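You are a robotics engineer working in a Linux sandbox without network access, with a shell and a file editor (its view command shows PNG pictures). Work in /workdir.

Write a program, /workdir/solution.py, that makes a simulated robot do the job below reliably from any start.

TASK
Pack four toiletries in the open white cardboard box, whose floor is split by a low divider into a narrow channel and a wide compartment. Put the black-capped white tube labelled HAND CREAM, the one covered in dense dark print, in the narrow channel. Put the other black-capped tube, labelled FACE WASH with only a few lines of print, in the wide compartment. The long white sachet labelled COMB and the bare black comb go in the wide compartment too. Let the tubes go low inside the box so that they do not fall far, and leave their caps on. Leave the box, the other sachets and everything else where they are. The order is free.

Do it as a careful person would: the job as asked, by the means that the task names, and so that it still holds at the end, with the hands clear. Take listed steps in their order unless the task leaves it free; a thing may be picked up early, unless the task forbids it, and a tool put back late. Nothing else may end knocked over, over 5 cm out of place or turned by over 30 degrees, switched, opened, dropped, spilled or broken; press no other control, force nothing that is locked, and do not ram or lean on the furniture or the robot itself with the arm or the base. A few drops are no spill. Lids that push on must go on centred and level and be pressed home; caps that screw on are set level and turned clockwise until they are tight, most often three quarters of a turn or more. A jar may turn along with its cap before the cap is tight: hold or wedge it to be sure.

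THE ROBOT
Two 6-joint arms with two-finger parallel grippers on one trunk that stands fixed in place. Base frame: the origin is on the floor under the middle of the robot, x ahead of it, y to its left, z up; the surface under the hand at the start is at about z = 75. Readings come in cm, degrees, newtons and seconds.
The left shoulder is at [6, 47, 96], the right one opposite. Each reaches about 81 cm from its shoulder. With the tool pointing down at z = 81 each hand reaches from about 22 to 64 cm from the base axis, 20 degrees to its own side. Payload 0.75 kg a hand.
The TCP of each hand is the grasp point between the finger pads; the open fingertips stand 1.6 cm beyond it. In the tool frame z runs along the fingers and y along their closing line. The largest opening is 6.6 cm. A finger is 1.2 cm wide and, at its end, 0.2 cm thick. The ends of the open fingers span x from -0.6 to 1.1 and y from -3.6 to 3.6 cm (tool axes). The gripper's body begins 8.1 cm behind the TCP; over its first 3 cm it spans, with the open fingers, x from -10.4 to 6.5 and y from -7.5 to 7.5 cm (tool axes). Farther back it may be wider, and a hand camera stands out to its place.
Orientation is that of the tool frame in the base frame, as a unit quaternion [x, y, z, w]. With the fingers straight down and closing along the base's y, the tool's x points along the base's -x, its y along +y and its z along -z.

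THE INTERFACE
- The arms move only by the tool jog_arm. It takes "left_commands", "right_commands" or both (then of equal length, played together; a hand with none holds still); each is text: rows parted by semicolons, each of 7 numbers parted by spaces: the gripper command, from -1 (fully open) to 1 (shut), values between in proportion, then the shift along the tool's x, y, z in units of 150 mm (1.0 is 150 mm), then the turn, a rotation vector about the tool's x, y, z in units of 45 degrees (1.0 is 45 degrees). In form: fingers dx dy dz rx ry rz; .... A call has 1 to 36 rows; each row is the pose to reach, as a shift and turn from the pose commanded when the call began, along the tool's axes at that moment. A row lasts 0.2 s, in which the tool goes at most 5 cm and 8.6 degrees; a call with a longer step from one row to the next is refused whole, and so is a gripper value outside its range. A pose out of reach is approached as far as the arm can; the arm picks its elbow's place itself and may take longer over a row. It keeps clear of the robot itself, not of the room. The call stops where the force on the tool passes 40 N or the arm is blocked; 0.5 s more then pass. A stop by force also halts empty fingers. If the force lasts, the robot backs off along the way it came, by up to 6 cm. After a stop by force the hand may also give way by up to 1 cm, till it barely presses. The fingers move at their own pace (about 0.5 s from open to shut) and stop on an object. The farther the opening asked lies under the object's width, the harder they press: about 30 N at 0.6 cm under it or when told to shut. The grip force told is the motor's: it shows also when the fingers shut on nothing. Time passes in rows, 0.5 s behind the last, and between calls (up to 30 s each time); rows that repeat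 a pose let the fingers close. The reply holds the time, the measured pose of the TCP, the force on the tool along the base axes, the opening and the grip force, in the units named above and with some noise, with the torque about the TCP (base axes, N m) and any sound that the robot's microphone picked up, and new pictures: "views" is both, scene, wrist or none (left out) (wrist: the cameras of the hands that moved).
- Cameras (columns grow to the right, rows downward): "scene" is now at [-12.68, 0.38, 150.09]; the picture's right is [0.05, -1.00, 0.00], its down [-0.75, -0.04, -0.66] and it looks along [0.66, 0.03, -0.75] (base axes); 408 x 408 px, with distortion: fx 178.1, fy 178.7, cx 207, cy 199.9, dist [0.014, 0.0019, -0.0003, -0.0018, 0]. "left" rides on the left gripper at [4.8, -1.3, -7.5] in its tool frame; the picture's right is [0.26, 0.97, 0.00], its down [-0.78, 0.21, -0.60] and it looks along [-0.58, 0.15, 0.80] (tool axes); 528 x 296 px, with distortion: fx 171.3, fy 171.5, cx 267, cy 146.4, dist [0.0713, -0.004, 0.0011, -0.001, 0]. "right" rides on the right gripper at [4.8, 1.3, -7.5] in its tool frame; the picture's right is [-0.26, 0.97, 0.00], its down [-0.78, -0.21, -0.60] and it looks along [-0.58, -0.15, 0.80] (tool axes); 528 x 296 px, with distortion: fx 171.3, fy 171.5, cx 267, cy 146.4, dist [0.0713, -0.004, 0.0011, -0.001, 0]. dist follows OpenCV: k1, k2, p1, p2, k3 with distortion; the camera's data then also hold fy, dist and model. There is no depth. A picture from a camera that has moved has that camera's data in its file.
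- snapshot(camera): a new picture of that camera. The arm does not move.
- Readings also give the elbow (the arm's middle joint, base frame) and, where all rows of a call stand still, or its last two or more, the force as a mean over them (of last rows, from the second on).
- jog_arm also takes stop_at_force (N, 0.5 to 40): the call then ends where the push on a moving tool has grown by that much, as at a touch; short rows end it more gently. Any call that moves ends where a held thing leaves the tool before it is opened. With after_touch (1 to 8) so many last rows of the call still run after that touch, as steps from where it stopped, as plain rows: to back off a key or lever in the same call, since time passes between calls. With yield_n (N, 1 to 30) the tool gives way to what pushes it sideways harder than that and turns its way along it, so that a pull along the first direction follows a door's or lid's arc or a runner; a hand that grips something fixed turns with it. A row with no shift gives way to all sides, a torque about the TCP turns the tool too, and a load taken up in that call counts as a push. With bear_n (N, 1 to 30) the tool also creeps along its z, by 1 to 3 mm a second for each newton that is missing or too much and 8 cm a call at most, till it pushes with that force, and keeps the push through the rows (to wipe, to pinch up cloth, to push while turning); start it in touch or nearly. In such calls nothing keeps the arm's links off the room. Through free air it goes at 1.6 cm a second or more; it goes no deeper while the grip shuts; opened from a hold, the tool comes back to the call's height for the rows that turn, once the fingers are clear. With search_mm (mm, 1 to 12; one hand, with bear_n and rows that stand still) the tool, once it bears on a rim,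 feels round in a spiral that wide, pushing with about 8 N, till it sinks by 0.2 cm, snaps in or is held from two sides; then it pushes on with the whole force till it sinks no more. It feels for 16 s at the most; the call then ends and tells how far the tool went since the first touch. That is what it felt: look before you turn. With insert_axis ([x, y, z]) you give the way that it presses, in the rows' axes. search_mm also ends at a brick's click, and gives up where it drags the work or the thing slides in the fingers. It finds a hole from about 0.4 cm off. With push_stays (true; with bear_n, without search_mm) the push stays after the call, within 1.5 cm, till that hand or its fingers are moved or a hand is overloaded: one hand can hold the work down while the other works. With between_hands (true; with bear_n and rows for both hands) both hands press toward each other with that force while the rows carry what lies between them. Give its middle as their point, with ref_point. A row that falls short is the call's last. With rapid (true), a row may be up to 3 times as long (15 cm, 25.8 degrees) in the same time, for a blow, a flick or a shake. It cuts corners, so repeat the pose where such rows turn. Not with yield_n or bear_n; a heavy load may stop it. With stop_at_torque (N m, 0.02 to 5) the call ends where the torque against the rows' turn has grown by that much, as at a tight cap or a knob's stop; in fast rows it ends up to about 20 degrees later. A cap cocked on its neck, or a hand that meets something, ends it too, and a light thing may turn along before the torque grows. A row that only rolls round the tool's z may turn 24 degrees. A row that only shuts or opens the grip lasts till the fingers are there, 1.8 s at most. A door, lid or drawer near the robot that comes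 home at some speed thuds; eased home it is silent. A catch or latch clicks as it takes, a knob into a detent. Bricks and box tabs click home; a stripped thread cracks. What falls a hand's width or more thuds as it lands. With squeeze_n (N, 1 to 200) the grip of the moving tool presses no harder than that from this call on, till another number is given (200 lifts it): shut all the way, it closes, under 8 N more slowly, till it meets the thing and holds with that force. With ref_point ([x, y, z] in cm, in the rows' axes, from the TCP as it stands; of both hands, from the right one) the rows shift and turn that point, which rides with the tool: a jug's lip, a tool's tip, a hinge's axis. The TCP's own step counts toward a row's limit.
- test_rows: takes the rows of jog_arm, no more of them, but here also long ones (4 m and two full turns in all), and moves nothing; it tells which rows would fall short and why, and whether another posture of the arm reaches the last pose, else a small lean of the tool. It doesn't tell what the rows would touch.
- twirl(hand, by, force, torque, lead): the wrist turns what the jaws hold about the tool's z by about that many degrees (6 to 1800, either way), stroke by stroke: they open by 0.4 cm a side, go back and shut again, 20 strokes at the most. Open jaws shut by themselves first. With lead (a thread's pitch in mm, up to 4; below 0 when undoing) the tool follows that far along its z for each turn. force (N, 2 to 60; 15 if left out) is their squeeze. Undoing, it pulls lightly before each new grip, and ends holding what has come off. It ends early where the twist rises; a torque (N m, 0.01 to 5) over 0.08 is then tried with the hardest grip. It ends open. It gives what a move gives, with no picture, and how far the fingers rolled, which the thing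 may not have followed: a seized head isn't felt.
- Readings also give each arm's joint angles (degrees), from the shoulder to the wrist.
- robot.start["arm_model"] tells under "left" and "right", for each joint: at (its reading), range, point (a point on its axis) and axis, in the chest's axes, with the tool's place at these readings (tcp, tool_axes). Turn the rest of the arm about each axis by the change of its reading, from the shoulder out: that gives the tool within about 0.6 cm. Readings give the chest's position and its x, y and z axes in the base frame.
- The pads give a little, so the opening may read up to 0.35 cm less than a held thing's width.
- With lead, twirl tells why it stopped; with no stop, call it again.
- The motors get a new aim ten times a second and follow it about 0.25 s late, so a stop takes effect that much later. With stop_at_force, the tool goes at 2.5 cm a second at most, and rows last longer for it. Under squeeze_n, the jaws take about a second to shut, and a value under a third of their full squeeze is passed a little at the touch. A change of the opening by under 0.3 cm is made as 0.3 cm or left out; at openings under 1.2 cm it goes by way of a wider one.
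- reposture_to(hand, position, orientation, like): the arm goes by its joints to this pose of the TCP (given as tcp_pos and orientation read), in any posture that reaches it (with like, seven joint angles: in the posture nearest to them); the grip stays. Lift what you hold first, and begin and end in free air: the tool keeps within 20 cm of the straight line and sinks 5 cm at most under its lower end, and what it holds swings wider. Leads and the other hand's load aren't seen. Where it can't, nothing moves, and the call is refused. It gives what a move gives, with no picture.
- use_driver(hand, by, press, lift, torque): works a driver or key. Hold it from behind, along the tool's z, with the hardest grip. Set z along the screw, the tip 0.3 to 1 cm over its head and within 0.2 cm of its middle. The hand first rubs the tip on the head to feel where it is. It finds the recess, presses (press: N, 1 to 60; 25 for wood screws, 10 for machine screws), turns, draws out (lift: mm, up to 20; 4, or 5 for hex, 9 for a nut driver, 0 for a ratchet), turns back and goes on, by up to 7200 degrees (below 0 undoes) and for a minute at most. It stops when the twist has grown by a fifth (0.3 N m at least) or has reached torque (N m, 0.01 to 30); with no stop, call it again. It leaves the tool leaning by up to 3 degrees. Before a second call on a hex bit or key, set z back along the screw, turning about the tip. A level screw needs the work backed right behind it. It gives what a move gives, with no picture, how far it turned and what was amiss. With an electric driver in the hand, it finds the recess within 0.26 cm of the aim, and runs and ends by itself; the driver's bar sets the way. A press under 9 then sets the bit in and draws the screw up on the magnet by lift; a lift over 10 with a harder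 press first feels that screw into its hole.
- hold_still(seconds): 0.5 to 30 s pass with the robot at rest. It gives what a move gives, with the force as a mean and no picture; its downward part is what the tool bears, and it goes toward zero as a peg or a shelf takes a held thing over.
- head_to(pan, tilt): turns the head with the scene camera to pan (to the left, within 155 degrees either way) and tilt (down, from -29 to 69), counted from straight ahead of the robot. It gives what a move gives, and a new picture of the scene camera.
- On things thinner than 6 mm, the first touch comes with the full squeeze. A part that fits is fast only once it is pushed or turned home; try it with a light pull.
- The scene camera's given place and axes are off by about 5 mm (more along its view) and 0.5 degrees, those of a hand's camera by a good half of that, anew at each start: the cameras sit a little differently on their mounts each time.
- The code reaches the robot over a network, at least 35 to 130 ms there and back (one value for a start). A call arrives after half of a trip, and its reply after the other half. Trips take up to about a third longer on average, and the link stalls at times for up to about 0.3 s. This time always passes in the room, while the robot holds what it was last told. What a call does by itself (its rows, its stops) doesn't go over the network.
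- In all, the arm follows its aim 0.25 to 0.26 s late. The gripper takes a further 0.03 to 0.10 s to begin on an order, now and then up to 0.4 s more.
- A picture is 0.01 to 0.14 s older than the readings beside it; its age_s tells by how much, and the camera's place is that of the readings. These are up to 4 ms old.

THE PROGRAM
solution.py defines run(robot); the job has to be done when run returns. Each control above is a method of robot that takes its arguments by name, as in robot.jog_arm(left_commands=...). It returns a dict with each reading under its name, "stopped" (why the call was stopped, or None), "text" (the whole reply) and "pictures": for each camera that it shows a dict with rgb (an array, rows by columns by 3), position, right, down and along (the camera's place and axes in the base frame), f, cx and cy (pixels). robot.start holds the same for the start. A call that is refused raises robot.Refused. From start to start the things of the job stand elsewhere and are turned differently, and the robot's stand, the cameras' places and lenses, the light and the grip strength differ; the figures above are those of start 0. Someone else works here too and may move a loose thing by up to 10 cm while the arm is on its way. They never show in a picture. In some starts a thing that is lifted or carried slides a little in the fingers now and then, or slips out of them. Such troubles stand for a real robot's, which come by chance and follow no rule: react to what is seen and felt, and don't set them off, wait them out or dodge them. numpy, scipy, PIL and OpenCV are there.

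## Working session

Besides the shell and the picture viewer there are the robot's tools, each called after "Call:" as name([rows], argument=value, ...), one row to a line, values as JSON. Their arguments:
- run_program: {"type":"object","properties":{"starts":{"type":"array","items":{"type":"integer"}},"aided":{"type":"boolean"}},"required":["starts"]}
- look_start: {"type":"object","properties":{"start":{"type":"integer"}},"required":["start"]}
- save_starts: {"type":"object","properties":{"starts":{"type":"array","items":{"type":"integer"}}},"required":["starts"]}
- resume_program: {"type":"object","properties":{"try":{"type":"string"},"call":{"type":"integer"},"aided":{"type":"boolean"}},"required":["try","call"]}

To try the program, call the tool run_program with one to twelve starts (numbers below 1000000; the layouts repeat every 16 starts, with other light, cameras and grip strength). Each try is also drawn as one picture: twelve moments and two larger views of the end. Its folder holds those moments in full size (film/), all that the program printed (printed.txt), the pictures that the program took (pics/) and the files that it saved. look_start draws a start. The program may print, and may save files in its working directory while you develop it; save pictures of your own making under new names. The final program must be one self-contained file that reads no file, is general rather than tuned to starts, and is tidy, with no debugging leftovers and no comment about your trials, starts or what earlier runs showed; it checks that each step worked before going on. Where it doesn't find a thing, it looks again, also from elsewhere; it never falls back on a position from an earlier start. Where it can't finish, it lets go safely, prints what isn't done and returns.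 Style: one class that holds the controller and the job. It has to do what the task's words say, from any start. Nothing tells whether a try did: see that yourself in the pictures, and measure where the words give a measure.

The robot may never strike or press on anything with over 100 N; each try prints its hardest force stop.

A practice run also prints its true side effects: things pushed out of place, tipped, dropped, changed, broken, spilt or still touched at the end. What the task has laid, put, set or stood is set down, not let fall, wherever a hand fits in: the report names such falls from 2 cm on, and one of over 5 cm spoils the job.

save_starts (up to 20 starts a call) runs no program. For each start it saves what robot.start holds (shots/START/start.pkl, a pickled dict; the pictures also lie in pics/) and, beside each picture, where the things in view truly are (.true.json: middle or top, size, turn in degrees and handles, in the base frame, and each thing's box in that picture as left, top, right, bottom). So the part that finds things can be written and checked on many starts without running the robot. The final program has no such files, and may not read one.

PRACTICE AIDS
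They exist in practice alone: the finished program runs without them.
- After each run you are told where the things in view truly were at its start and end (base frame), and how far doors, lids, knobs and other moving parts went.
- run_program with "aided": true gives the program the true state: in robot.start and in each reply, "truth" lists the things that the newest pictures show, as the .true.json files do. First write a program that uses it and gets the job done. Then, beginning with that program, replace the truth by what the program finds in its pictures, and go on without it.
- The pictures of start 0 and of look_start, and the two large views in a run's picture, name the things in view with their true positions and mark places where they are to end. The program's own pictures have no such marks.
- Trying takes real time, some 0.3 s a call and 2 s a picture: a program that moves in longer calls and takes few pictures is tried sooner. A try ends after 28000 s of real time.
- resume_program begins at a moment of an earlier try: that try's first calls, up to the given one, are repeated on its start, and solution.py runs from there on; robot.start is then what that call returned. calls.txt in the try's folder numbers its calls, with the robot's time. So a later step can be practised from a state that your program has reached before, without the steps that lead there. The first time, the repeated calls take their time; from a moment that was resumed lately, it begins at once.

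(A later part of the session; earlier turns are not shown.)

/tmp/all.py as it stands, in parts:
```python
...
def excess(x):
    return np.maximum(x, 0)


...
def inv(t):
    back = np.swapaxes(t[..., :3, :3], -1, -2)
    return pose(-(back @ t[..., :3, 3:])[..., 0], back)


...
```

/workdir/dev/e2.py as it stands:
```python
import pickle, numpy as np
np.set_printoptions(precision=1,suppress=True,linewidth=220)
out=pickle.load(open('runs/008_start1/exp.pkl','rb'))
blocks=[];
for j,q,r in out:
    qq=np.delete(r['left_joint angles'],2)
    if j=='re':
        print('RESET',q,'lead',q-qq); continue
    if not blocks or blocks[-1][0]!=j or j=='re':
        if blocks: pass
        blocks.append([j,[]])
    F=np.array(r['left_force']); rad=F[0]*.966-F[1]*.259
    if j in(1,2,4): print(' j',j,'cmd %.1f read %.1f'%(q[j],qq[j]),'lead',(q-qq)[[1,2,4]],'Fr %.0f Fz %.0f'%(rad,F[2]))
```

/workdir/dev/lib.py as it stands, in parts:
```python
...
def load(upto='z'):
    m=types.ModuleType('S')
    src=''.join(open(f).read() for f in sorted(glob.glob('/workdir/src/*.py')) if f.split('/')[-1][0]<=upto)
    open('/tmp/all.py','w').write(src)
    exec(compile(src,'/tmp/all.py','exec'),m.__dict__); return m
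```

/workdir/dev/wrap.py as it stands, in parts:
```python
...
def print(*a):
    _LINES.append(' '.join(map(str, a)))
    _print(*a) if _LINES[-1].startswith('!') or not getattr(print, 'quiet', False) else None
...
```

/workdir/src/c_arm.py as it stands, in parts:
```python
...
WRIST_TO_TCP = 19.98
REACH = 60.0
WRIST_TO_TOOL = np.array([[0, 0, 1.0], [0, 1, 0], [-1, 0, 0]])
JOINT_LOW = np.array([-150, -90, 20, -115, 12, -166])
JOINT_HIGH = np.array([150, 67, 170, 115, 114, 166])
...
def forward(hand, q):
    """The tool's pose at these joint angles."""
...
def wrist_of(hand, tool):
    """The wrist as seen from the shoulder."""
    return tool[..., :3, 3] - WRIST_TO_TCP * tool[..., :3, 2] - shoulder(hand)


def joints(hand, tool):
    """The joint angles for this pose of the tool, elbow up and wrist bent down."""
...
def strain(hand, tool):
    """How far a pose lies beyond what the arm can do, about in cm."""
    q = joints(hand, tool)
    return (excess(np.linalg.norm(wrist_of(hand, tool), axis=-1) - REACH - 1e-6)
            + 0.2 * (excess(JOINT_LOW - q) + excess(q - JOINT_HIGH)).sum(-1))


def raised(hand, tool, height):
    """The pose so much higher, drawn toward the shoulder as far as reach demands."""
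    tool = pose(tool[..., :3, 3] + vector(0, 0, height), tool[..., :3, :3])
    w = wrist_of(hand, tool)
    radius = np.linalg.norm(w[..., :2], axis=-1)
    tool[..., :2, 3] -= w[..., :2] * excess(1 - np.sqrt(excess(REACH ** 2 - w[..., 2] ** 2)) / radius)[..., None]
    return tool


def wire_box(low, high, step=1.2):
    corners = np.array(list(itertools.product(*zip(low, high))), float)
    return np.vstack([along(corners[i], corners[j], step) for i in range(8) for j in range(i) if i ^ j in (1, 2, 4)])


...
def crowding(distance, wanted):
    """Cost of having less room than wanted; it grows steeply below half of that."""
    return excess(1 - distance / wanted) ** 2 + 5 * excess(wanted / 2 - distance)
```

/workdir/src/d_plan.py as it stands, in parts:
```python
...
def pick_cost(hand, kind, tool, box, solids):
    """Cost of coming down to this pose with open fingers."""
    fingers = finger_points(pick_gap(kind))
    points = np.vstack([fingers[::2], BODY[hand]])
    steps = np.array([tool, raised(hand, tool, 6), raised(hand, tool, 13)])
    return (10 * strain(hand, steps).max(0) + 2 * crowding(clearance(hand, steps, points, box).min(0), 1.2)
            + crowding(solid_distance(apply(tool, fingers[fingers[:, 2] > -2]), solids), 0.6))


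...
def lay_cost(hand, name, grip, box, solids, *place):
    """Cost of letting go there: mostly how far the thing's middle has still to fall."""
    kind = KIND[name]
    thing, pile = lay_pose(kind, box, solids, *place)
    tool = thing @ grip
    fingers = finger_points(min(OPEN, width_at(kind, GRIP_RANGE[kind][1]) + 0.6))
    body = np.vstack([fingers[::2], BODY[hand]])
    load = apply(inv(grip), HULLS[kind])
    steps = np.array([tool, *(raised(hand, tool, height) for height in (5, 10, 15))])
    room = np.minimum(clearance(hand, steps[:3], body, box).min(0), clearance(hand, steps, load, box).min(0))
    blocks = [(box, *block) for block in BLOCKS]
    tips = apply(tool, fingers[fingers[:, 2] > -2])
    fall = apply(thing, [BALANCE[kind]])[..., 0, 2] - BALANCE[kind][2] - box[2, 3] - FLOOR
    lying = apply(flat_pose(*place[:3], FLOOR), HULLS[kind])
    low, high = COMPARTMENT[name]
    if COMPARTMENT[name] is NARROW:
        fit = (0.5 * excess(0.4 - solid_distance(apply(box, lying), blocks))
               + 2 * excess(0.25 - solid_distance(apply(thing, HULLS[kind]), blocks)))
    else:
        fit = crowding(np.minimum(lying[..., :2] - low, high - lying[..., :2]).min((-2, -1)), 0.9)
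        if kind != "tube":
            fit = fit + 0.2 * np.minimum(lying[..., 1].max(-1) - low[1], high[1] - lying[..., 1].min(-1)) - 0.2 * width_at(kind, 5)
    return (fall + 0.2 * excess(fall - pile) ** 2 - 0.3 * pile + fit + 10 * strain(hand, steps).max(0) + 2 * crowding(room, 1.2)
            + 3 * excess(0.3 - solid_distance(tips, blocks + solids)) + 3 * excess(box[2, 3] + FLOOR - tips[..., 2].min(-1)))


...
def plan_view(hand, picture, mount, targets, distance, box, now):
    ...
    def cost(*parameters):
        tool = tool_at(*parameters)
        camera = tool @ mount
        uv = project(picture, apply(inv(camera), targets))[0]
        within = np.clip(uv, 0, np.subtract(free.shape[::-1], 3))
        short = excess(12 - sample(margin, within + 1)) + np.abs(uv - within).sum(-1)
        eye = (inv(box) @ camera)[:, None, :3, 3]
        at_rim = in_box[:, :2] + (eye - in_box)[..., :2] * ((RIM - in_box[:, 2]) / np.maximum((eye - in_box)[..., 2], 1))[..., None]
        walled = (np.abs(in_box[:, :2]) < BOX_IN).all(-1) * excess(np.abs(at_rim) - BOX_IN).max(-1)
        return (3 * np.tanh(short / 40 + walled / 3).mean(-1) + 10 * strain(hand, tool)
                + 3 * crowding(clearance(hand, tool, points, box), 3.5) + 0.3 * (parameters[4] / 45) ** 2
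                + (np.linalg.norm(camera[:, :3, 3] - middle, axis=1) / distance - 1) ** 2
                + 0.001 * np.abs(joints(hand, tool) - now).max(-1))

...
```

```bash
cd /workdir; python dev/e2.py | awk 'NR>=56 && NR<=110' | cut -c1-80; cat > dev/e3.py <<'E'
import pickle, sys, numpy as np
np.set_printoptions(precision=1,suppress=True,linewidth=220)
L=pickle.load(open(sys.argv[1]+'/log.pkl','rb'))['log']
for i,(n,k,r) in enumerate(L):
    if r.get('stopped'):
        for j in (i-1,i,i+1):
            n,k,r=L[j]; h='left' if 'left_commands' in k or k.get('hand')=='left' else 'right'
            print(j,n,len(k.get(h+'_commands','').split(';')),r.get(h+'_joint angles'),r.get(h+'_force'),r.get('time_s'),r['text'][:110].replace('\n',' ') if j==i else '')
E
python dev/e3.py runs/007_start1
```

```text
RESET [15. 57. 38.  0. 55. 15.] lead [ 0.2 -1.3  0.5 -0.2  0.2 -0.2]
 j 1 cmd 56.4 read 57.9 lead [-1.5 -0.2  0.4] Fr 37 Fz 5
 j 1 cmd 55.8 read 57.9 lead [-2.1  0.  -0.3] Fr 24 Fz 4
 j 1 cmd 55.2 read 57.8 lead [-2.6 -0.2 -0.2] Fr 32 Fz -1
 j 1 cmd 54.6 read 57.9 lead [-3.3  0.2 -0.7] Fr -7 Fz -8
 j 1 cmd 54.0 read 57.8 lead [-3.8  0.3 -0.9] Fr -1 Fz -9
 j 1 cmd 53.4 read 56.8 lead [-3.4  0.2 -0.7] Fr 28 Fz -3
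 j 1 cmd 52.8 read 56.6 lead [-3.8  0.3 -0.8] Fr 1 Fz -8
 j 1 cmd 52.2 read 55.6 lead [-3.4  0.3 -0.8] Fr 30 Fz -2
 j 1 cmd 52.8 read 55.6 lead [-2.8 -0.3 -0.3] Fr 33 Fz -0
 j 1 cmd 53.4 read 55.6 lead [-2.2 -0.3 -0.2] Fr 20 Fz 1
 j 1 cmd 54.0 read 55.6 lead [-1.6 -0.3 -0.3] Fr -24 Fz -4
 j 1 cmd 54.6 read 55.5 lead [-0.9 -0.4 -0.1] Fr 13 Fz 4
 j 1 cmd 55.2 read 55.5 lead [-0.3 -0.8  0.2] Fr -11 Fz 1
 j 1 cmd 55.8 read 56.2 lead [-0.4 -0.6 -0.2] Fr -8 Fz 4
 j 1 cmd 56.4 read 56.3 lead [ 0.1 -0.8  0.2] Fr 5 Fz 5
 j 1 cmd 57.0 read 57.4 lead [-0.4 -0.6 -0.2] Fr -30 Fz -0
 j 1 cmd 57.6 read 57.5 lead [ 0.1 -0.7 -0.1] Fr -7 Fz 5
 j 1 cmd 57.0 read 57.6 lead [-0.6 -0.5 -0.4] Fr -33 Fz -2
 j 1 cmd 56.4 read 57.5 lead [-1.1 -0.6  0.1] Fr 18 Fz 3
 j 1 cmd 55.8 read 57.6 lead [-1.8 -0.5 -0.3] Fr -2 Fz -2
 j 2 cmd 38.5 read 38.5 lead [-1.8  0.  -0.4] Fr -11 Fz -2
 j 2 cmd 39.0 read 38.7 lead [-1.7  0.3 -0.4] Fr 21 Fz 2
 j 2 cmd 39.5 read 38.8 lead [-1.7  0.7 -0.6] Fr -2 Fz -0
 j 2 cmd 40.0 read 39.2 lead [-1.6  0.8 -0.3] Fr 27 Fz 7
 j 2 cmd 40.5 read 39.5 lead [-1.5  1.  -0.4] Fr 13 Fz 3
 j 2 cmd 40.0 read 39.1 lead [-1.5  0.9 -0.7] Fr 1 Fz 3
 j 2 cmd 39.5 read 38.9 lead [-1.6  0.6 -0.9] Fr -23 Fz -2
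 j 2 cmd 39.0 read 39.0 lead [-1.6  0.  -0.9] Fr -5 Fz 0
 j 2 cmd 38.5 read 38.8 lead [-1.6 -0.3 -0.7] Fr -13 Fz -2
 j 2 cmd 38.0 read 38.4 lead [-1.6 -0.4 -0.8] Fr -22 Fz -3
 j 2 cmd 37.5 read 37.7 lead [-1.7 -0.2 -0.8] Fr -21 Fz -3
 j 2 cmd 37.0 read 36.9 lead [-1.7  0.1 -0.8] Fr -25 Fz -4
 j 2 cmd 36.5 read 36.6 lead [-1.7 -0.1 -0.6] Fr 6 Fz 2
 j 2 cmd 36.0 read 36.2 lead [-1.7 -0.2 -0.5] Fr 12 Fz 2
 j 2 cmd 36.5 read 36.3 lead [-1.7  0.2 -0.4] Fr 19 Fz 2
 j 2 cmd 37.0 read 36.6 lead [-1.7  0.4 -0.8] Fr -24 Fz -4
 j 2 cmd 37.5 read 38.2 lead [-1.6 -0.7  0.1] Fr 26 Fz 2
 j 2 cmd 38.0 read 38.2 lead [-1.6 -0.2 -0.1] Fr 9 Fz -0
 j 4 cmd 55.4 read 55.1 lead [-1.6 -0.4  0.3] Fr 22 Fz 2
 j 4 cmd 55.8 read 56.2 lead [-1.6 -0.2 -0.4] Fr -23 Fz -4
 j 4 cmd 56.2 read 56.2 lead [-1.6 -0.3 -0. ] Fr 21 Fz 2
 j 4 cmd 56.6 read 56.2 lead [-1.6 -0.3  0.4] Fr 9 Fz 0
 j 4 cmd 56.2 read 56.3 lead [-1.6 -0.3 -0.1] Fr 6 Fz -1
 j 4 cmd 55.8 read 56.5 lead [-1.6 -0.2 -0.7] Fr -23 Fz -4
 j 4 cmd 55.4 read 56.0 lead [-1.6 -0.2 -0.6] Fr -3 Fz -1
 j 4 cmd 55.0 read 55.3 lead [-1.6 -0.3 -0.3] Fr -1 Fz -1
 j 4 cmd 54.6 read 55.3 lead [-1.6 -0.3 -0.7] Fr 5 Fz 1
 j 4 cmd 54.2 read 54.8 lead [-1.6 -0.3 -0.6] Fr -2 Fz -1
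 j 4 cmd 53.8 read 54.0 lead [-1.6 -0.4 -0.2] Fr 24 Fz 2
 j 4 cmd 53.4 read 54.0 lead [-1.6 -0.3 -0.6] Fr -17 Fz -4
 j 4 cmd 53.8 read 54.0 lead [-1.6 -0.4 -0.2] Fr 15 Fz 1
 j 4 cmd 54.2 read 54.0 lead [-1.6 -0.4  0.2] Fr 18 Fz 1
 j 4 cmd 54.6 read 54.4 lead [-1.6 -0.4  0.2] Fr 7 Fz -1
 j 4 cmd 55.0 read 55.0 lead [-1.6 -0.4  0. ] Fr 3 Fz -2
39 jog_arm 1 [34.1, 63.8, 0.0, 34.4, -18.7, 86.8, 40.0] [16.5, -10.5, -5.0] 72.6 
40 jog_arm 1 [34.2, 63.7, 0.0, 35.7, -19.0, 85.8, 40.1] [-0.5, -0.3, 0.7] 73.8 time_s: 73.8 left_tcp_pos: [57.24, 20.02, 80.28] left_orientation: [-0.031, 0.985, 0.157, 0.064] left_force: [
41 reposture_to 1 [34.2, 64.2, 0.0, 35.9, -18.9, 85.8, 40.0] [-18.9, 12.0, 3.3] 74.6 
43 jog_arm 2 [5.4, -27.1, 0.0, 118.6, 0.0, 89.7, 5.2] [-2.2, 0.8, -2.5] 76.7 
44 jog_arm 22 [49.3, 50.0, 0.0, 35.2, -5.1, 98.8, 42.0] [-9.8, 11.2, -3.3] 80.5 time_s: 80.5 left_tcp_pos: [43.42, 6.2, 93.43] left_orientation: [0.058, 0.997, 0.056, 0.009] left_force: [-9.
45 reposture_to 1 [49.3, 50.3, 0.0, 35.2, -5.2, 98.7, 41.8] [-0.4, 0.6, 4.1] 81.2 
65 jog_arm 1 [72.2, 66.5, 0.0, 37.4, -21.8, 64.3, 65.2] [10.6, -34.7, -6.9] 129.3 
66 jog_arm 1 [72.2, 66.4, 0.0, 37.6, -21.9, 64.4, 65.1] [-7.4, 22.9, 0.5] 130.3 time_s: 130.3 left_tcp_pos: [31.74, -11.26, 76.98] left_orientation: [0.126, 0.971, -0.028, 0.203] left_force:
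67 reposture_to 1 [72.3, 66.4, 0.0, 37.6, -22.0, 64.3, 65.2] [-3.0, 8.2, 6.7] 131.1 
69 jog_arm 2 [5.0, -27.6, 0.0, 119.0, 0.8, 88.4, 6.3] [-2.9, -0.3, -2.9] 133.2 
70 jog_arm 36 [70.0, 56.9, 0.0, 30.7, -17.6, 82.9, 43.4] [-10.2, 30.6, -4.1] 139.5 time_s: 139.5 left_tcp_pos: [32.7, -8.84, 89.86] left_orientation: [0.232, 0.957, 0.016, 0.173] left_force: [-
71 reposture_to 1 [70.0, 57.3, 0.0, 30.7, -17.6, 83.0, 43.5] [2.1, -3.7, 5.1] 140.2 
```

```bash
cd /workdir; cat dev/p1.py; python - <<'E'
import pickle
s=pickle.load(open('shots/1/start.pkl','rb'))
m=s['arm_model']['left']
print(m.keys() if isinstance(m,dict) else m)
print(m)
E
```

```text
import sys,json,time; sys.path.insert(0,'dev')
import numpy as np, lib
G=lib.load('d'); np.set_printoptions(precision=1,suppress=True,linewidth=200)
NM={'hand cream':'hand cream tube','sachet':'comb sachet','comb':'comb','face wash':'face wash tube'}
def solid(n,T): return (T,G.HULLS[G.KIND[n]].min(0),G.HULLS[G.KIND[n]].max(0))
for s in map(int,sys.argv[1:]):
    T={t['name']:t for t in json.load(open(f'shots/{s}/pics/000_scene.true.json'))['things']}
    P={n:G.flat_pose(*T[m]['centre'][:2],T[m]['yaw']+90+(180 if n=='face wash' else 0)) for n,m in NM.items()}
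    box=G.flat_pose(*(P['face wash'][:2,3]+[19.25,-4.1]),-3); packed=[]
    print('layout',s,box[:2,3])
    for n in list(NM):
        me=P.pop(n); sol=[solid(k,v) for k,v in P.items()]; res=[]
        for h in G.SIDE:
            t0=time.time()
            c,g,pl=G.plan_packing(h,n,me,box,sol,packed); k=G.KIND[n]
            th,pile=G.lay_pose(k,box,packed,*pl); gp=G.grip_pose(k,*g); tool=th@gp
            fall=G.apply(th,[G.BALANCE[k]])[0,2]-G.BALANCE[k][2]-75.3
            if c<7: print('  %-10s %-5s cost %.2f pick %.2f fall %.1f pile %.1f'%(n,h,c,G.pick_cost(h,k,me@gp,box,sol),fall,pile),np.array(g),pl,'tcp',(G.inv(box)@tool)[:3,3],'q',G.joints(h,tool).round(),'%.1fs'%(time.time()-t0))
            res.append((c,pl))
        pl=min(res,key=lambda r:r[0])[1]
        packed.append(solid(n,G.lay_pose(k,box,packed,*pl[:3],0,0,0)[0]))
dict_keys(['at', 'range', 'point', 'axis', 'slides', 'tcp', 'tool_axes'])
{'at': [29.52, 3.83, 0.0, 80.52, -0.02, 96.32, 29.45], 'range': [[-175.0, 175.0], [-104.0, 70.0], [0.0, 0.0], [2.0, 178.0], [-175.0, 175.0], [-105.0, 126.0], [-175.0, 175.0]], 'point': [[6.0, 47.0, -4.8], [6.0, 47.0, 0.0], [6.0, 47.0, 0.0], [12.91, 43.09, 29.54], [30.23, 33.28, 31.5], [38.89, 28.37, 32.49], [38.79, 28.44, 22.02]], 'axis': [[0.0, 0.0, -1.0], [0.4928, 0.8701, 0.0], [0.0, 0.0, 0.0], [0.4928, 0.8701, 0.0], [-0.8659, 0.4904, -0.0985], [0.4928, 0.8702, 0.0004], [0.01, -0.0061, 0.9999]], 'slides': [False, False, False, False, False, False, False], 'tcp': [38.7, 28.5, 12.52], 'tool_axes': [[-1.0, 0.0005, 0.0093], [0.0006, 1.0, 0.0061], [-0.0092, 0.0061, -0.9999]]}
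```

```bash
cd /workdir; sed -i 's/^G=lib.load(.d.);/import os; G=lib.load("d"); G.REACH=float(os.environ.get("R",G.REACH));/' dev/p1.py; (R=58 python dev/p1.py 0 1 2 3 5 6 > /tmp/a58.txt &  R=58 python dev/p1.py 9 11 12 14 > /tmp/b58.txt; wait); cat /tmp/a58.txt /tmp/b58.txt | cut -c1-200
```

```text
layout 0 [56.2  5. ]
  hand cream left  cost 2.58 pick 0.00 fall 1.6 pile -0.0 [3.4 5.  0. ] [ -2.4  10.1   1.  -22.   20.6   0. ] tcp [0.3 9.6 5.3] q [ 43.  60.  47. -36.  70.  56.] 1.7s
  sachet     left  cost 1.06 pick 0.00 fall 0.3 pile -0.0 [-2.1 29.1  1. ] [ -0.7  -0.8 177.9   0.7   4.5   0.2] tcp [ 0.9 -0.7  2.4] q [ 44.  63.  46. -21.  47.  52.] 1.6s
  sachet     right cost 2.87 pick 0.00 fall 1.3 pile -0.0 [ 2.2 28.9  0. ] [-1.4 -1.8 12.  -3.7 25.6  0. ] tcp [ 0.4 -2.2  3.4] q [45. 64. 45. -0. 29. 42.] 1.6s
  comb       right cost 3.12 pick 0.00 fall 1.6 pile 0.7 [ 2.4 29.6  0. ] [-0.2 -2.  12.2 -6.9 23.8  0.4] tcp [ 1.5 -2.4  3.8] q [45. 65. 45. -7. 27. 45.] 1.6s
  face wash  left  cost 0.81 pick 0.00 fall 1.0 pile 1.1 [1.8 7.3 0. ] [ -2.9   0.3   3.1  -6.3 -13.7   0. ] tcp [-1.2  0.8  3.3] q [39. 59. 48.  2. 54. 39.] 1.5s
layout 1 [56.2 10. ]
  hand cream left  cost 2.58 pick 0.00 fall 1.6 pile -0.0 [3.4 7.6 0. ] [ -1.8  10.1   1.  -22.   20.9   0. ] tcp [0.9 9.6 5.3] q [ 39.  52.  64. -41.  60.  60.] 1.6s
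  sachet     left  cost 0.46 pick 0.00 fall 0.0 pile -0.0 [-0.2 15.7  0. ] [-0.5 -0.2  0.  -0.7  0.1  0. ] tcp [-0.8 -0.2  2.1] q [ 40.  60.  49. -12.  58.  42.] 1.5s
  comb       left  cost 2.77 pick 0.00 fall 1.0 pile 0.7 [ 1.  34.1  1. ] [  1.5  -1.5 154.7  -5.9   1.3   0. ] tcp [ 0.1 -0.8  3.3] q [38. 51. 67. -6. 34. 15.] 1.6s
  face wash  left  cost 0.25 pick 0.00 fall 0.4 pile 1.1 [ -1.1 -26.    0. ] [  0.1  -3.5  99.6  -6.9 -11.1   0. ] tcp [-0.1 -4.3  2.4] q [ 37.  61.  47.   9.  51. 127.] 1.6s
layout 2 [61.2 10. ]
  hand cream left  cost 2.58 pick 0.00 fall 1.6 pile -0.0 [3.4 6.4 0. ] [ -2.7  10.1   1.  -21.9  20.6   0. ] tcp [0.1 9.6 5.3] q [ 36.  61.  47. -36.  66.  50.] 1.8s
  sachet     left  cost 1.17 pick 0.00 fall 0.4 pile -0.0 [-1.6 25.3  1. ] [ -0.6  -0.9 179.2   2.8   8.3   0.1] tcp [ 0.5 -0.6  2.6] q [ 37.  63.  46. -12.  44.  41.] 1.5s
  face wash  left  cost 0.87 pick 0.00 fall 0.6 pile 1.1 [ 2.9 40.1  1. ] [  2.1  -2.5 127.5 -10.2   2.4   0. ] tcp [0.3 0.  3.5] q [ 29.  62.  45.  20.  48. -35.] 1.6s
layout 3 [61.2  0. ]
  sachet     left  cost 6.53 pick 0.00 fall 3.2 pile -0.0 [-2. 20.  1.] [ -0.8   0.7 178.3  14.7  29.9   0.3] tcp [0.6 1.6 5.5] q [37. 63. 45. 13. 27. 25.] 1.8s
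  sachet     right cost 3.16 pick 0.00 fall 1.2 pile -0.0 [ 2.2 31.   0. ] [-1.5 -2.1 13.8 -2.8 24.5  0.1] tcp [ 0.2 -2.5  3.3] q [38. 65. 45.  8. 30. 28.] 1.9s
  comb       right cost 3.47 pick 0.00 fall 1.8 pile 0.7 [ 1.2 26.4  0. ] [-0.3 -1.7  6.4 -4.4 29.5  0.2] tcp [ 0.4 -2.5  3.8] q [37. 64. 45. 10. 29. 33.] 1.9s
  face wash  left  cost 1.85 pick 0.00 fall 1.8 pile 1.1 [ 2.5 11.4  0. ] [ -1.3   1.4  -3.7 -23.4 -28.2   0. ] tcp [0.5 2.1 5.2] q [37. 63. 45. 17. 29. 15.] 1.8s
  face wash  right cost 2.77 pick 0.00 fall 2.2 pile 1.1 [ 1.1 24.   1. ] [  2.1  -3.2 -89.9   2.   29.7   0.9] tcp [ 1.2 -4.5  4.1] q [ 36.  63.  45.   5.  33. -60.] 1.7s
layout 5 [61.2  5. ]
  hand cream left  cost 3.55 pick 0.00 fall 1.9 pile -0.0 [ 3.4 13.3  0. ] [ -2.   10.1   0.9 -25.8  18.1   0. ] tcp [0.3 9.5 5.9] q [ 41.  62.  45. -45.  61.  60.] 1.9s
  sachet     left  cost 2.66 pick 0.00 fall 1.1 pile -0.0 [-2.7 32.2  1. ] [ -0.9  -1.1 168.3   2.9  23.6   0.1] tcp [ 1.3 -0.8  3.2] q [35. 65. 46. 14. 29. 18.] 1.7s
  face wash  left  cost 1.17 pick 0.00 fall 1.3 pile 1.1 [ 2.2 13.6  0. ] [ -2.1  -0.    5.7  -7.9 -26.    0. ] tcp [-0.1  0.9  3.7] q [35. 63. 45. 11. 40. 32.] 1.7s
layout 6 [56.2 -5. ]
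  sachet     left  cost 6.71 pick 0.00 fall 3.5 pile -0.0 [ 0.3 20.   1. ] [  1.3   0.6 179.2  11.8  29.9   0.9] tcp [0.5 1.5 5.2] q [44. 63. 45.  4. 29. 40.] 1.7s
  sachet     right cost 0.44 pick 0.00 fall 0.0 pile -0.0 [ 0.6 14.5  1. ] [  0.6  -6.1 179.9   0.2   0.    0.1] tcp [-0.1 -6.1  2.1] q [ 39.  61.  47. -11.  62.  46.] 1.7s
  comb       right cost 0.86 pick 0.00 fall 0.4 pile -0.0 [ 1.  19.6  1. ] [  0.8   1.7 178.9  -1.  -15.7   0.1] tcp [-0.4  1.3  2.5] q [42. 62. 45. -4. 49. 51.] 1.7s
  face wash  left  cost 1.92 pick 0.00 fall 1.5 pile 0.3 [ 3.4 11.7  0. ] [ -2.8   1.5  -7.2 -18.9 -29.7   0. ] tcp [0.1 2.  4.9] q [42. 63. 46. 19. 31. 17.] 1.7s
  face wash  right cost 0.25 pick 0.01 fall 0.3 pile 0.7 [ 2.1 14.6  0. ] [-2.1 -0.1 20.5 -4.9 12.9  0. ] tcp [-0.2  0.2  2.6] q [39. 61. 47.  6. 49. 19.] 1.8s
layout 9 [56.2  0. ]
  hand cream left  cost 3.46 pick 0.00 fall 1.8 pile -0.0 [ 3.4 14.   0. ] [ -2.2  10.    1.  -24.4  17.8   0. ] tcp [0.3 9.5 5.7] q [ 48.  62.  45. -45.  65.  65.] 1.7s
  sachet     left  cost 2.22 pick 0.00 fall 1.1 pile -0.0 [-1.8 25.4  1. ] [ -1.2  -1.2 178.    3.3  20.7   0.1] tcp [ 0.2 -0.6  3.2] q [44. 64. 45. -5. 37. 46.] 1.6s
  sachet     right cost 0.72 pick 0.00 fall 0.1 pile -0.0 [-1.1 27.   1. ] [ -0.2  -6.  180.9   1.2  -1.5   0. ] tcp [ 0.5 -6.   2.2] q [ 45.  63.  45. -24.  53.  59.] 1.8s
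  comb       right cost 1.36 pick 0.00 fall 0.8 pile -0.0 [ 1.2 22.7  0. ] [-0.2  1.9  2.1 -3.8 26.8  0. ] tcp [0.5 1.1 2.7] q [44. 64. 45. -1. 33. 50.] 1.6s
  face wash  left  cost 0.62 pick 0.00 fall 0.5 pile 0.7 [ 3.  17.4  0. ] [ -3.   -2.3  -2.8  -7.4 -29.3   0. ] tcp [-0.1 -1.5  3.1] q [42. 63. 47. 15. 33. 29.] 1.6s
  face wash  right cost 0.53 pick 0.00 fall 0.5 pile 0.7 [-0.7 31.3  1. ] [  0.9  -2.9 254.3  -3.9  12.6   0. ] tcp [ 0.7 -2.2  2.7] q [ 40.  63.  46.   7.  42. -39.] 1.7s
layout 11 [56.2 10. ]
  hand cream left  cost 2.58 pick 0.00 fall 1.6 pile -0.0 [3.4 7.6 0. ] [ -1.8  10.1   1.  -22.   20.9   0. ] tcp [0.9 9.6 5.3] q [ 39.  52.  64. -41.  60.  60.] 1.7s
  sachet     left  cost 0.45 pick 0.00 fall 0.0 pile -0.0 [-0.1 15.3  0. ] [-0.7 -0.3 -0.1  0.1  0.1  0.1] tcp [-0.9 -0.3  2.1] q [ 40.  61.  47. -11.  60.  41.] 1.9s
  face wash  left  cost 0.23 pick 0.00 fall 0.3 pile 1.1 [ 1.  27.2  1. ] [  1.8  -3.5 135.7  -5.4 -12.8   0. ] tcp [ 0.8 -3.1  2.6] q [ 41.  59.  52. -12.  46.  -3.] 1.9s
layout 12 [66.2 15. ]
  hand cream left  cost 2.71 pick 0.00 fall 1.6 pile -0.0 [ 3.3 11.1  0. ] [ -2.2  10.1   0.8 -22.1  20.    0. ] tcp [0.3 9.5 5.3] q [ 30.  62.  45. -40.  58.  47.] 1.8s
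  sachet     left  cost 2.09 pick 0.00 fall 1.1 pile -0.0 [-0.5 28.7  1. ] [  1.   -1.2 178.3   1.6  19.2   0.4] tcp [ 1.  -0.6  3.1] q [27. 63. 45.  8. 36. 22.] 1.9s
  face wash  left  cost 1.23 pick 0.00 fall 1.4 pile 1.0 [ 1.9 12.4  0. ] [ -1.3   0.5   3.2 -13.2 -18.5   0. ] tcp [0.2 1.2 4.1] q [25. 61. 47.  9. 41. 20.] 1.7s
layout 14 [61.2 15. ]
  hand cream left  cost 2.57 pick 0.00 fall 1.6 pile -0.0 [3.4 3.6 0. ] [ -2.4  10.1   1.  -22.   20.4   0. ] tcp [0.4 9.6 5.3] q [ 31.  55.  56. -35.  61.  48.] 1.8s
  sachet     left  cost 0.51 pick 0.00 fall 0.0 pile -0.0 [-0.9 20.5  0. ] [ 0.7 -0.3  0.1  0.2 -0.1  0.1] tcp [-0.4 -0.3  2.1] q [ 34.  61.  48. -12.  55.  36.] 1.7s
  face wash  left  cost 0.39 pick 0.00 fall 0.4 pile 0.7 [ 1.1 28.2  1. ] [  1.9  -3.3 142.3  -5.8 -11.9   0. ] tcp [ 0.8 -2.9  2.7] q [ 34.  62.  46. -11.  49.  -5.] 1.8s
```

```bash
cd /workdir; python - <<'E'
import re
p='src/c_arm.py'; s=open(p).read()
s=s.replace('''REACH = 60.0
''','''# The wrist's distance from the shoulder: beyond the easy reach, joint friction reads as a large force.
EASY_REACH, REACH = 56.0, 60.0
''')
s=s.replace('''    """How far a pose lies beyond what the arm can do, about in cm."""
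    q = joints(hand, tool)
    return (excess(np.linalg.norm(wrist_of(hand, tool), axis=-1) - REACH - 1e-6)
            + 0.2 * (excess(JOINT_LOW - q) + excess(q - JOINT_HIGH)).sum(-1))
''','''    """Cost of stretching the arm to a pose; it is steep beyond what the arm can do."""
    q, reach = joints(hand, tool), np.linalg.norm(wrist_of(hand, tool), axis=-1)
    return (0.06 * excess(reach - EASY_REACH) ** 2 + 10 * excess(reach - REACH)
            + 2 * (excess(JOINT_LOW - q) + excess(q - JOINT_HIGH)).sum(-1))
''')
s=s.replace('''    """The pose so much higher, drawn toward the shoulder as far as reach demands."""
    tool = pose''','''    """The pose so much higher, drawn toward the shoulder so that a stretched arm stretches no more."""
    reach = np.clip(np.linalg.norm(wrist_of(hand, tool), axis=-1), EASY_REACH, REACH)
    tool = pose''')
s=s.replace("excess(REACH ** 2 - w[..., 2] ** 2)","excess(reach ** 2 - w[..., 2] ** 2)")
s=s.replace('''def wire_box(''','''def row_count(hand, q):
    """How many rows each step of a series of joint angles takes at full pace."""
    tools = forward(hand, q)
    steps = inv(tools[:-1]) @ tools[1:]
    spin = np.degrees(Rotation.from_matrix(steps[:, :3, :3]).magnitude())
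    return np.maximum(np.linalg.norm(steps[:, :3, 3], axis=1) / 4, spin / 7)


def wire_box(''')
open(p,'w').write(s)
p='src/d_plan.py'; s=open(p).read()
s=s.replace("10 * strain(hand, steps).max(0) + 2 * crowding(clearance","strain(hand, steps).max(0) + 2 * crowding(clearance")
s=s.replace("fit + 10 * strain(hand, steps).max(0)","fit + strain(hand, steps).max(0)")
s=s.replace("+ 10 * strain(hand, tool)","+ 3 * strain(hand, tool)")
open(p,'w').write(s)
E
(python dev/p1.py 0 1 2 3 5 6 > /tmp/a58.txt &  python dev/p1.py 9 11 12 14 > /tmp/b58.txt; wait); cat /tmp/a58.txt /tmp/b58.txt | cut -c1-200 | grep -v "cost [4-6]\.[0-9]* pick.*XX" | awk '{print}' | cut -c1-170
```

```text
layout 0 [56.2  5. ]
  hand cream left  cost 2.60 pick 0.00 fall 1.6 pile -0.0 [ 3.4 11.4  0. ] [ -2.1  10.1   1.  -21.9  21.    0. ] tcp [0.5 9.5 5.3] q [ 44.  58.  54. -43.  64.  62.] 1.7s
  sachet     left  cost 1.17 pick 0.00 fall 0.1 pile -0.0 [-0.7 27.6  1. ] [  0.   -0.7 179.7   0.3   2.1   0.1] tcp [ 0.3 -0.6  2.2] q [ 45.  65.  42. -21.  53.  52.] 1.
  sachet     right cost 2.95 pick 0.00 fall 1.0 pile -0.0 [ 1.2 27.6  0. ] [-0.2 -2.6  9.3 -3.8 18.8  0. ] tcp [ 0.6 -3.   3.1] q [ 46.  67.  39. -10.  39.  49.] 1.7s
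  comb       right cost 2.70 pick 0.00 fall 1.0 pile 0.7 [ 1.1 26.   0. ] [-0.2 -2.6  5.9 -4.3 20.1  0. ] tcp [ 0.3 -3.2  3.1] q [ 46.  66.  40. -11.  39.  53.] 1.8s
  face wash  left  cost 0.81 pick 0.00 fall 0.8 pile 1.1 [ 3.  15.7  0. ] [ -2.6   1.  -10.7  -8.3 -11.6   0. ] tcp [0.1 0.9 3.5] q [39. 56. 56.  0. 41. 26.] 1.7s
  face wash  right cost 3.75 pick 2.10 fall 1.1 pile 1.1 [ 3.4 37.3  1. ] [  4.3  -2.6 240.3  -6.3  19.1   0. ] tcp [ 1.9 -5.5  3.7] q [ 44.  64.  43. -12.  39. -13.] 1.8
layout 1 [56.2 10. ]
  hand cream left  cost 2.57 pick 0.00 fall 1.6 pile -0.0 [3.4 3.8 0. ] [ -1.6  10.1   1.  -22.   20.4   0. ] tcp [1.2 9.6 5.3] q [ 38.  54.  59. -36.  63.  55.] 1.9s
  sachet     left  cost 0.51 pick 0.00 fall 0.0 pile -0.0 [-0.3 21.7  1. ] [ -0.2  -0.3 180.3   0.7   0.    0. ] tcp [-0.1 -0.3  2.1] q [ 41.  58.  55. -18.  51.  47.] 1.
  comb       left  cost 2.41 pick 0.41 fall 0.8 pile 0.5 [ 0.9 29.9  1. ] [  0.8  -6.3 168.2  -4.5  19.8   0. ] tcp [-0.5 -5.4  2.9] q [39. 55. 62. 10. 33. 23.] 1.7s
  face wash  left  cost 0.66 pick 0.00 fall 0.6 pile 0.7 [-0.8 30.   1. ] [  0.8  -1.9 151.4  -4.4  -9.1   0. ] tcp [ 1.3 -2.4  2.8] q [ 41.  59.  53. -17.  45.  16.] 1.6
layout 2 [61.2 10. ]
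  hand cream left  cost 2.64 pick 0.00 fall 1.6 pile -0.0 [ 3.4 11.5  0. ] [ -2.1  10.1   1.  -21.8  20.7   0. ] tcp [0.5 9.6 5.3] q [ 37.  59.  52. -42.  60.  56.] 1.7s
  sachet     left  cost 1.31 pick 0.00 fall 0.2 pile -0.0 [-0.7 25.4  1. ] [  0.1  -0.3 179.3   3.1   0.4   0. ] tcp [ 0.3 -0.3  2.4] q [ 38.  66.  39. -20.  52.  44.] 1.
  face wash  left  cost 0.80 pick 0.00 fall 0.5 pile 1.1 [ 2.8 39.9  1. ] [  2.3  -2.7 145.5  -9.2   4.7   0. ] tcp [-0.2 -0.8  3.3] q [33. 59. 53. 10. 38. -9.] 1.7s
layout 3 [61.2  0. ]
  sachet     left  cost 5.87 pick 0.12 fall 2.7 pile -0.0 [-1.3 19.8  1. ] [ -0.5   0.  176.5  12.3  28.7   0.2] tcp [0.3 0.8 4.9] q [38. 67. 38. 13. 33. 25.] 1.6s
  sachet     right cost 3.11 pick 0.00 fall 1.3 pile -0.0 [-1.5 24.   1. ] [ -0.9  -2.  182.    3.5 -25.4   0.1] tcp [ 0.2 -2.8  3.3] q [38. 67. 39.  1. 37. 43.] 1.7s
  comb       right cost 3.34 pick 0.00 fall 1.6 pile 0.7 [ 1.6 23.8  0. ] [-0.3 -2.1  3.5 -6.5 24.7  0. ] tcp [ 0.7 -2.8  3.7] q [38. 66. 40. -0. 35. 42.] 1.6s
  face wash  left  cost 1.84 pick 0.10 fall 1.3 pile 1.1 [ 3.4 15.4  0. ] [ -2.5   0.9  -5.6 -17.1 -30.    0. ] tcp [0.4 1.5 4.6] q [36. 66. 41. 22. 32. 13.] 1.7s
  face wash  right cost 1.99 pick 0.06 fall 1.3 pile 1.1 [ 0.1 35.   1. ] [  0.2  -2.7 211.   -0.1  -6.1   0.3] tcp [-0.  -3.1  3.4] q [39. 67. 38. -2. 40. 14.] 1.7s
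layout 5 [61.2  5. ]
  hand cream left  cost 3.41 pick 0.00 fall 1.6 pile -0.0 [ 3.2 13.4  0. ] [ -2.1  10.1   1.  -21.9  18.6   0. ] tcp [0.3 9.6 5.3] q [ 41.  65.  39. -41.  65.  54.] 1.8s
  sachet     left  cost 2.62 pick 0.00 fall 1.1 pile -0.0 [-0.5 25.9  1. ] [  0.1  -1.2 177.6   2.4  20.5   0.3] tcp [ 0.3 -0.6  3.2] q [37. 66. 40.  2. 39. 35.] 2.0s
  face wash  left  cost 1.32 pick 0.00 fall 1.3 pile 1.1 [2.6 7.7 0. ] [ -2.2  -0.4  14.7 -10.3 -30.    0. ] tcp [-0.1  1.   3.9] q [34. 62. 47. 13. 38. 37.] 1.6s
layout 6 [56.2 -5. ]
  hand cream right cost 5.83 pick 0.61 fall 2.8 pile -0.0 [ 1.9 20.3  0. ] [  1.3  10.1  -0.5 -17.   33.4   1.5] tcp [2.6 9.1 5.6] q [ 45.  67.  41. -11.  24.  58.] 1.6s
  sachet     left  cost 5.64 pick 0.19 fall 2.5 pile -0.0 [-1.3 24.8  1. ] [ -0.7  -0.7 171.5   9.1  26.9   0.4] tcp [0.2 0.  4.6] q [45. 67. 39.  4. 32. 35.] 1.7s
  sachet     right cost 0.48 pick 0.00 fall 0.0 pile -0.0 [-0.2 18.1  0. ] [-0.3 -6.   0.1 -0.3 -0.   0.1] tcp [-0.7 -6.   2.1] q [ 40.  57.  55. -15.  55.  50.] 1.6s
  comb       right cost 0.98 pick 0.00 fall 0.6 pile -0.0 [ 1.3 18.6  1. ] [  0.8   2.1 180.   -0.8 -20.8   0.3] tcp [-0.7  1.4  2.6] q [41. 59. 52.  3. 42. 46.] 1.8s
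  face wash  left  cost 2.23 pick 0.06 fall 1.3 pile 0.3 [3.4 9.6 0. ] [ -2.9   0.5   2.  -15.4 -30.    0.1] tcp [0.  1.5 4.5] q [43. 66. 38. 10. 37. 35.] 1.7s
  face wash  right cost 0.33 pick 0.00 fall 0.4 pile 0.7 [-1.2 28.8  1. ] [  0.2  -2.4 236.   -2.4   4.9   0. ] tcp [ 0.8 -1.4  2.5] q [ 38.  58.  55.   4.  40. -19.] 1.7
layout 9 [56.2  0. ]
  hand cream left  cost 3.34 pick 0.00 fall 1.6 pile -0.0 [ 3.3 12.9  0. ] [ -2.2  10.1   1.  -21.9  19.1   0. ] tcp [0.3 9.6 5.3] q [ 47.  66.  38. -41.  70.  59.] 1.7s
  sachet     left  cost 2.35 pick 0.00 fall 0.9 pile -0.0 [-1.7 26.3  1. ] [ -0.7  -1.2 176.4   3.5  17.6   0. ] tcp [ 0.5 -0.7  3. ] q [45. 66. 41. -8. 40. 47.] 1.6s
  sachet     right cost 0.88 pick 0.00 fall 0.0 pile -0.0 [-1.3 26.8  1. ] [ -0.6  -6.  180.3   1.1  -0.7   0. ] tcp [ 0.3 -6.   2.2] q [ 45.  63.  44. -25.  55.  59.] 1.
  comb       right cost 1.60 pick 0.00 fall 0.8 pile -0.0 [ 1.1 24.9  0. ] [ 0.   1.7  2.4 -1.9 26.7  0.3] tcp [0.7 0.9 2.7] q [43. 64. 45. -2. 33. 51.] 1.7s
  face wash  left  cost 0.81 pick 0.00 fall 0.6 pile 0.7 [ 3.1 22.   0. ] [ -2.5  -2.2  -7.8  -7.6 -29.    0. ] tcp [ 0.3 -1.7  3.1] q [42. 63. 49. 17. 29. 23.] 1.7s
  face wash  right cost 0.61 pick 0.00 fall 0.5 pile 0.7 [-0.4 35.2  1. ] [  1.7  -3.8 240.   -3.9  11.8   0. ] tcp [ 1.5 -3.4  2.7] q [ 40.  60.  53.  -1.  34. -20.] 1.8
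layout 11 [56.2 10. ]
  hand cream left  cost 2.57 pick 0.00 fall 1.6 pile -0.0 [3.4 3.8 0. ] [ -1.6  10.1   1.  -22.   20.4   0. ] tcp [1.2 9.6 5.3] q [ 38.  54.  59. -36.  63.  55.] 1.8s
  sachet     left  cost 0.51 pick 0.00 fall 0.0 pile -0.0 [-0.6 22.1  1. ] [ -0.3  -0.3 180.    0.6  -0.1   0. ] tcp [-0.  -0.3  2.1] q [ 41.  58.  55. -18.  51.  47.] 1.
  face wash  left  cost 0.18 pick 0.00 fall 0.2 pile 1.1 [-1.3 34.1  1. ] [  0.4  -3.8 125.7  -5.   -5.2   0. ] tcp [ 0.9 -4.9  2.4] q [ 38.  59.  55.   8.  38. -27.] 1.5
layout 12 [66.2 15. ]
  hand cream left  cost 2.91 pick 0.00 fall 1.6 pile -0.0 [ 3.4 12.6  0. ] [ -2.2  10.1   1.  -21.9  19.4   0. ] tcp [0.4 9.6 5.3] q [ 30.  61.  47. -41.  56.  48.] 1.6s
  sachet     left  cost 1.89 pick 0.00 fall 0.5 pile -0.0 [-1.4 26.6  1. ] [ -0.1  -1.  175.5   3.6   8.9   0. ] tcp [ 0.8 -0.8  2.6] q [29. 67. 38. -5. 44. 26.] 1.5s
  face wash  left  cost 1.12 pick 0.00 fall 1.0 pile 1.1 [3.3 3.9 0. ] [ -2.5  -2.9  30.6 -13.6 -27.8   0. ] tcp [-0.3 -0.7  4. ] q [28. 61. 48.  3. 39. 51.] 1.6s
layout 14 [61.2 15. ]
  hand cream left  cost 2.58 pick 0.00 fall 1.6 pile -0.0 [3.4 5.4 0. ] [ -1.7  10.1   1.  -22.   20.5   0. ] tcp [1.  9.6 5.3] q [ 31.  56.  56. -37.  60.  49.] 1.7s
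  sachet     left  cost 0.59 pick 0.00 fall 0.0 pile -0.0 [ 0.6 21.5  0. ] [-0.5 -0.3 -0.  -1.  -0.   0. ] tcp [-0.2 -0.3  2.1] q [ 34.  60.  50. -15.  51.  38.] 1.5s
  face wash  left  cost 0.47 pick 0.00 fall 0.4 pile 0.7 [-0.4 31.3  1. ] [  0.2  -6.4 163.1  -0.8   9.5   0. ] tcp [ 0.6 -6.2  2.5] q [34. 60. 52.  1. 36. 17.] 1.6s
```

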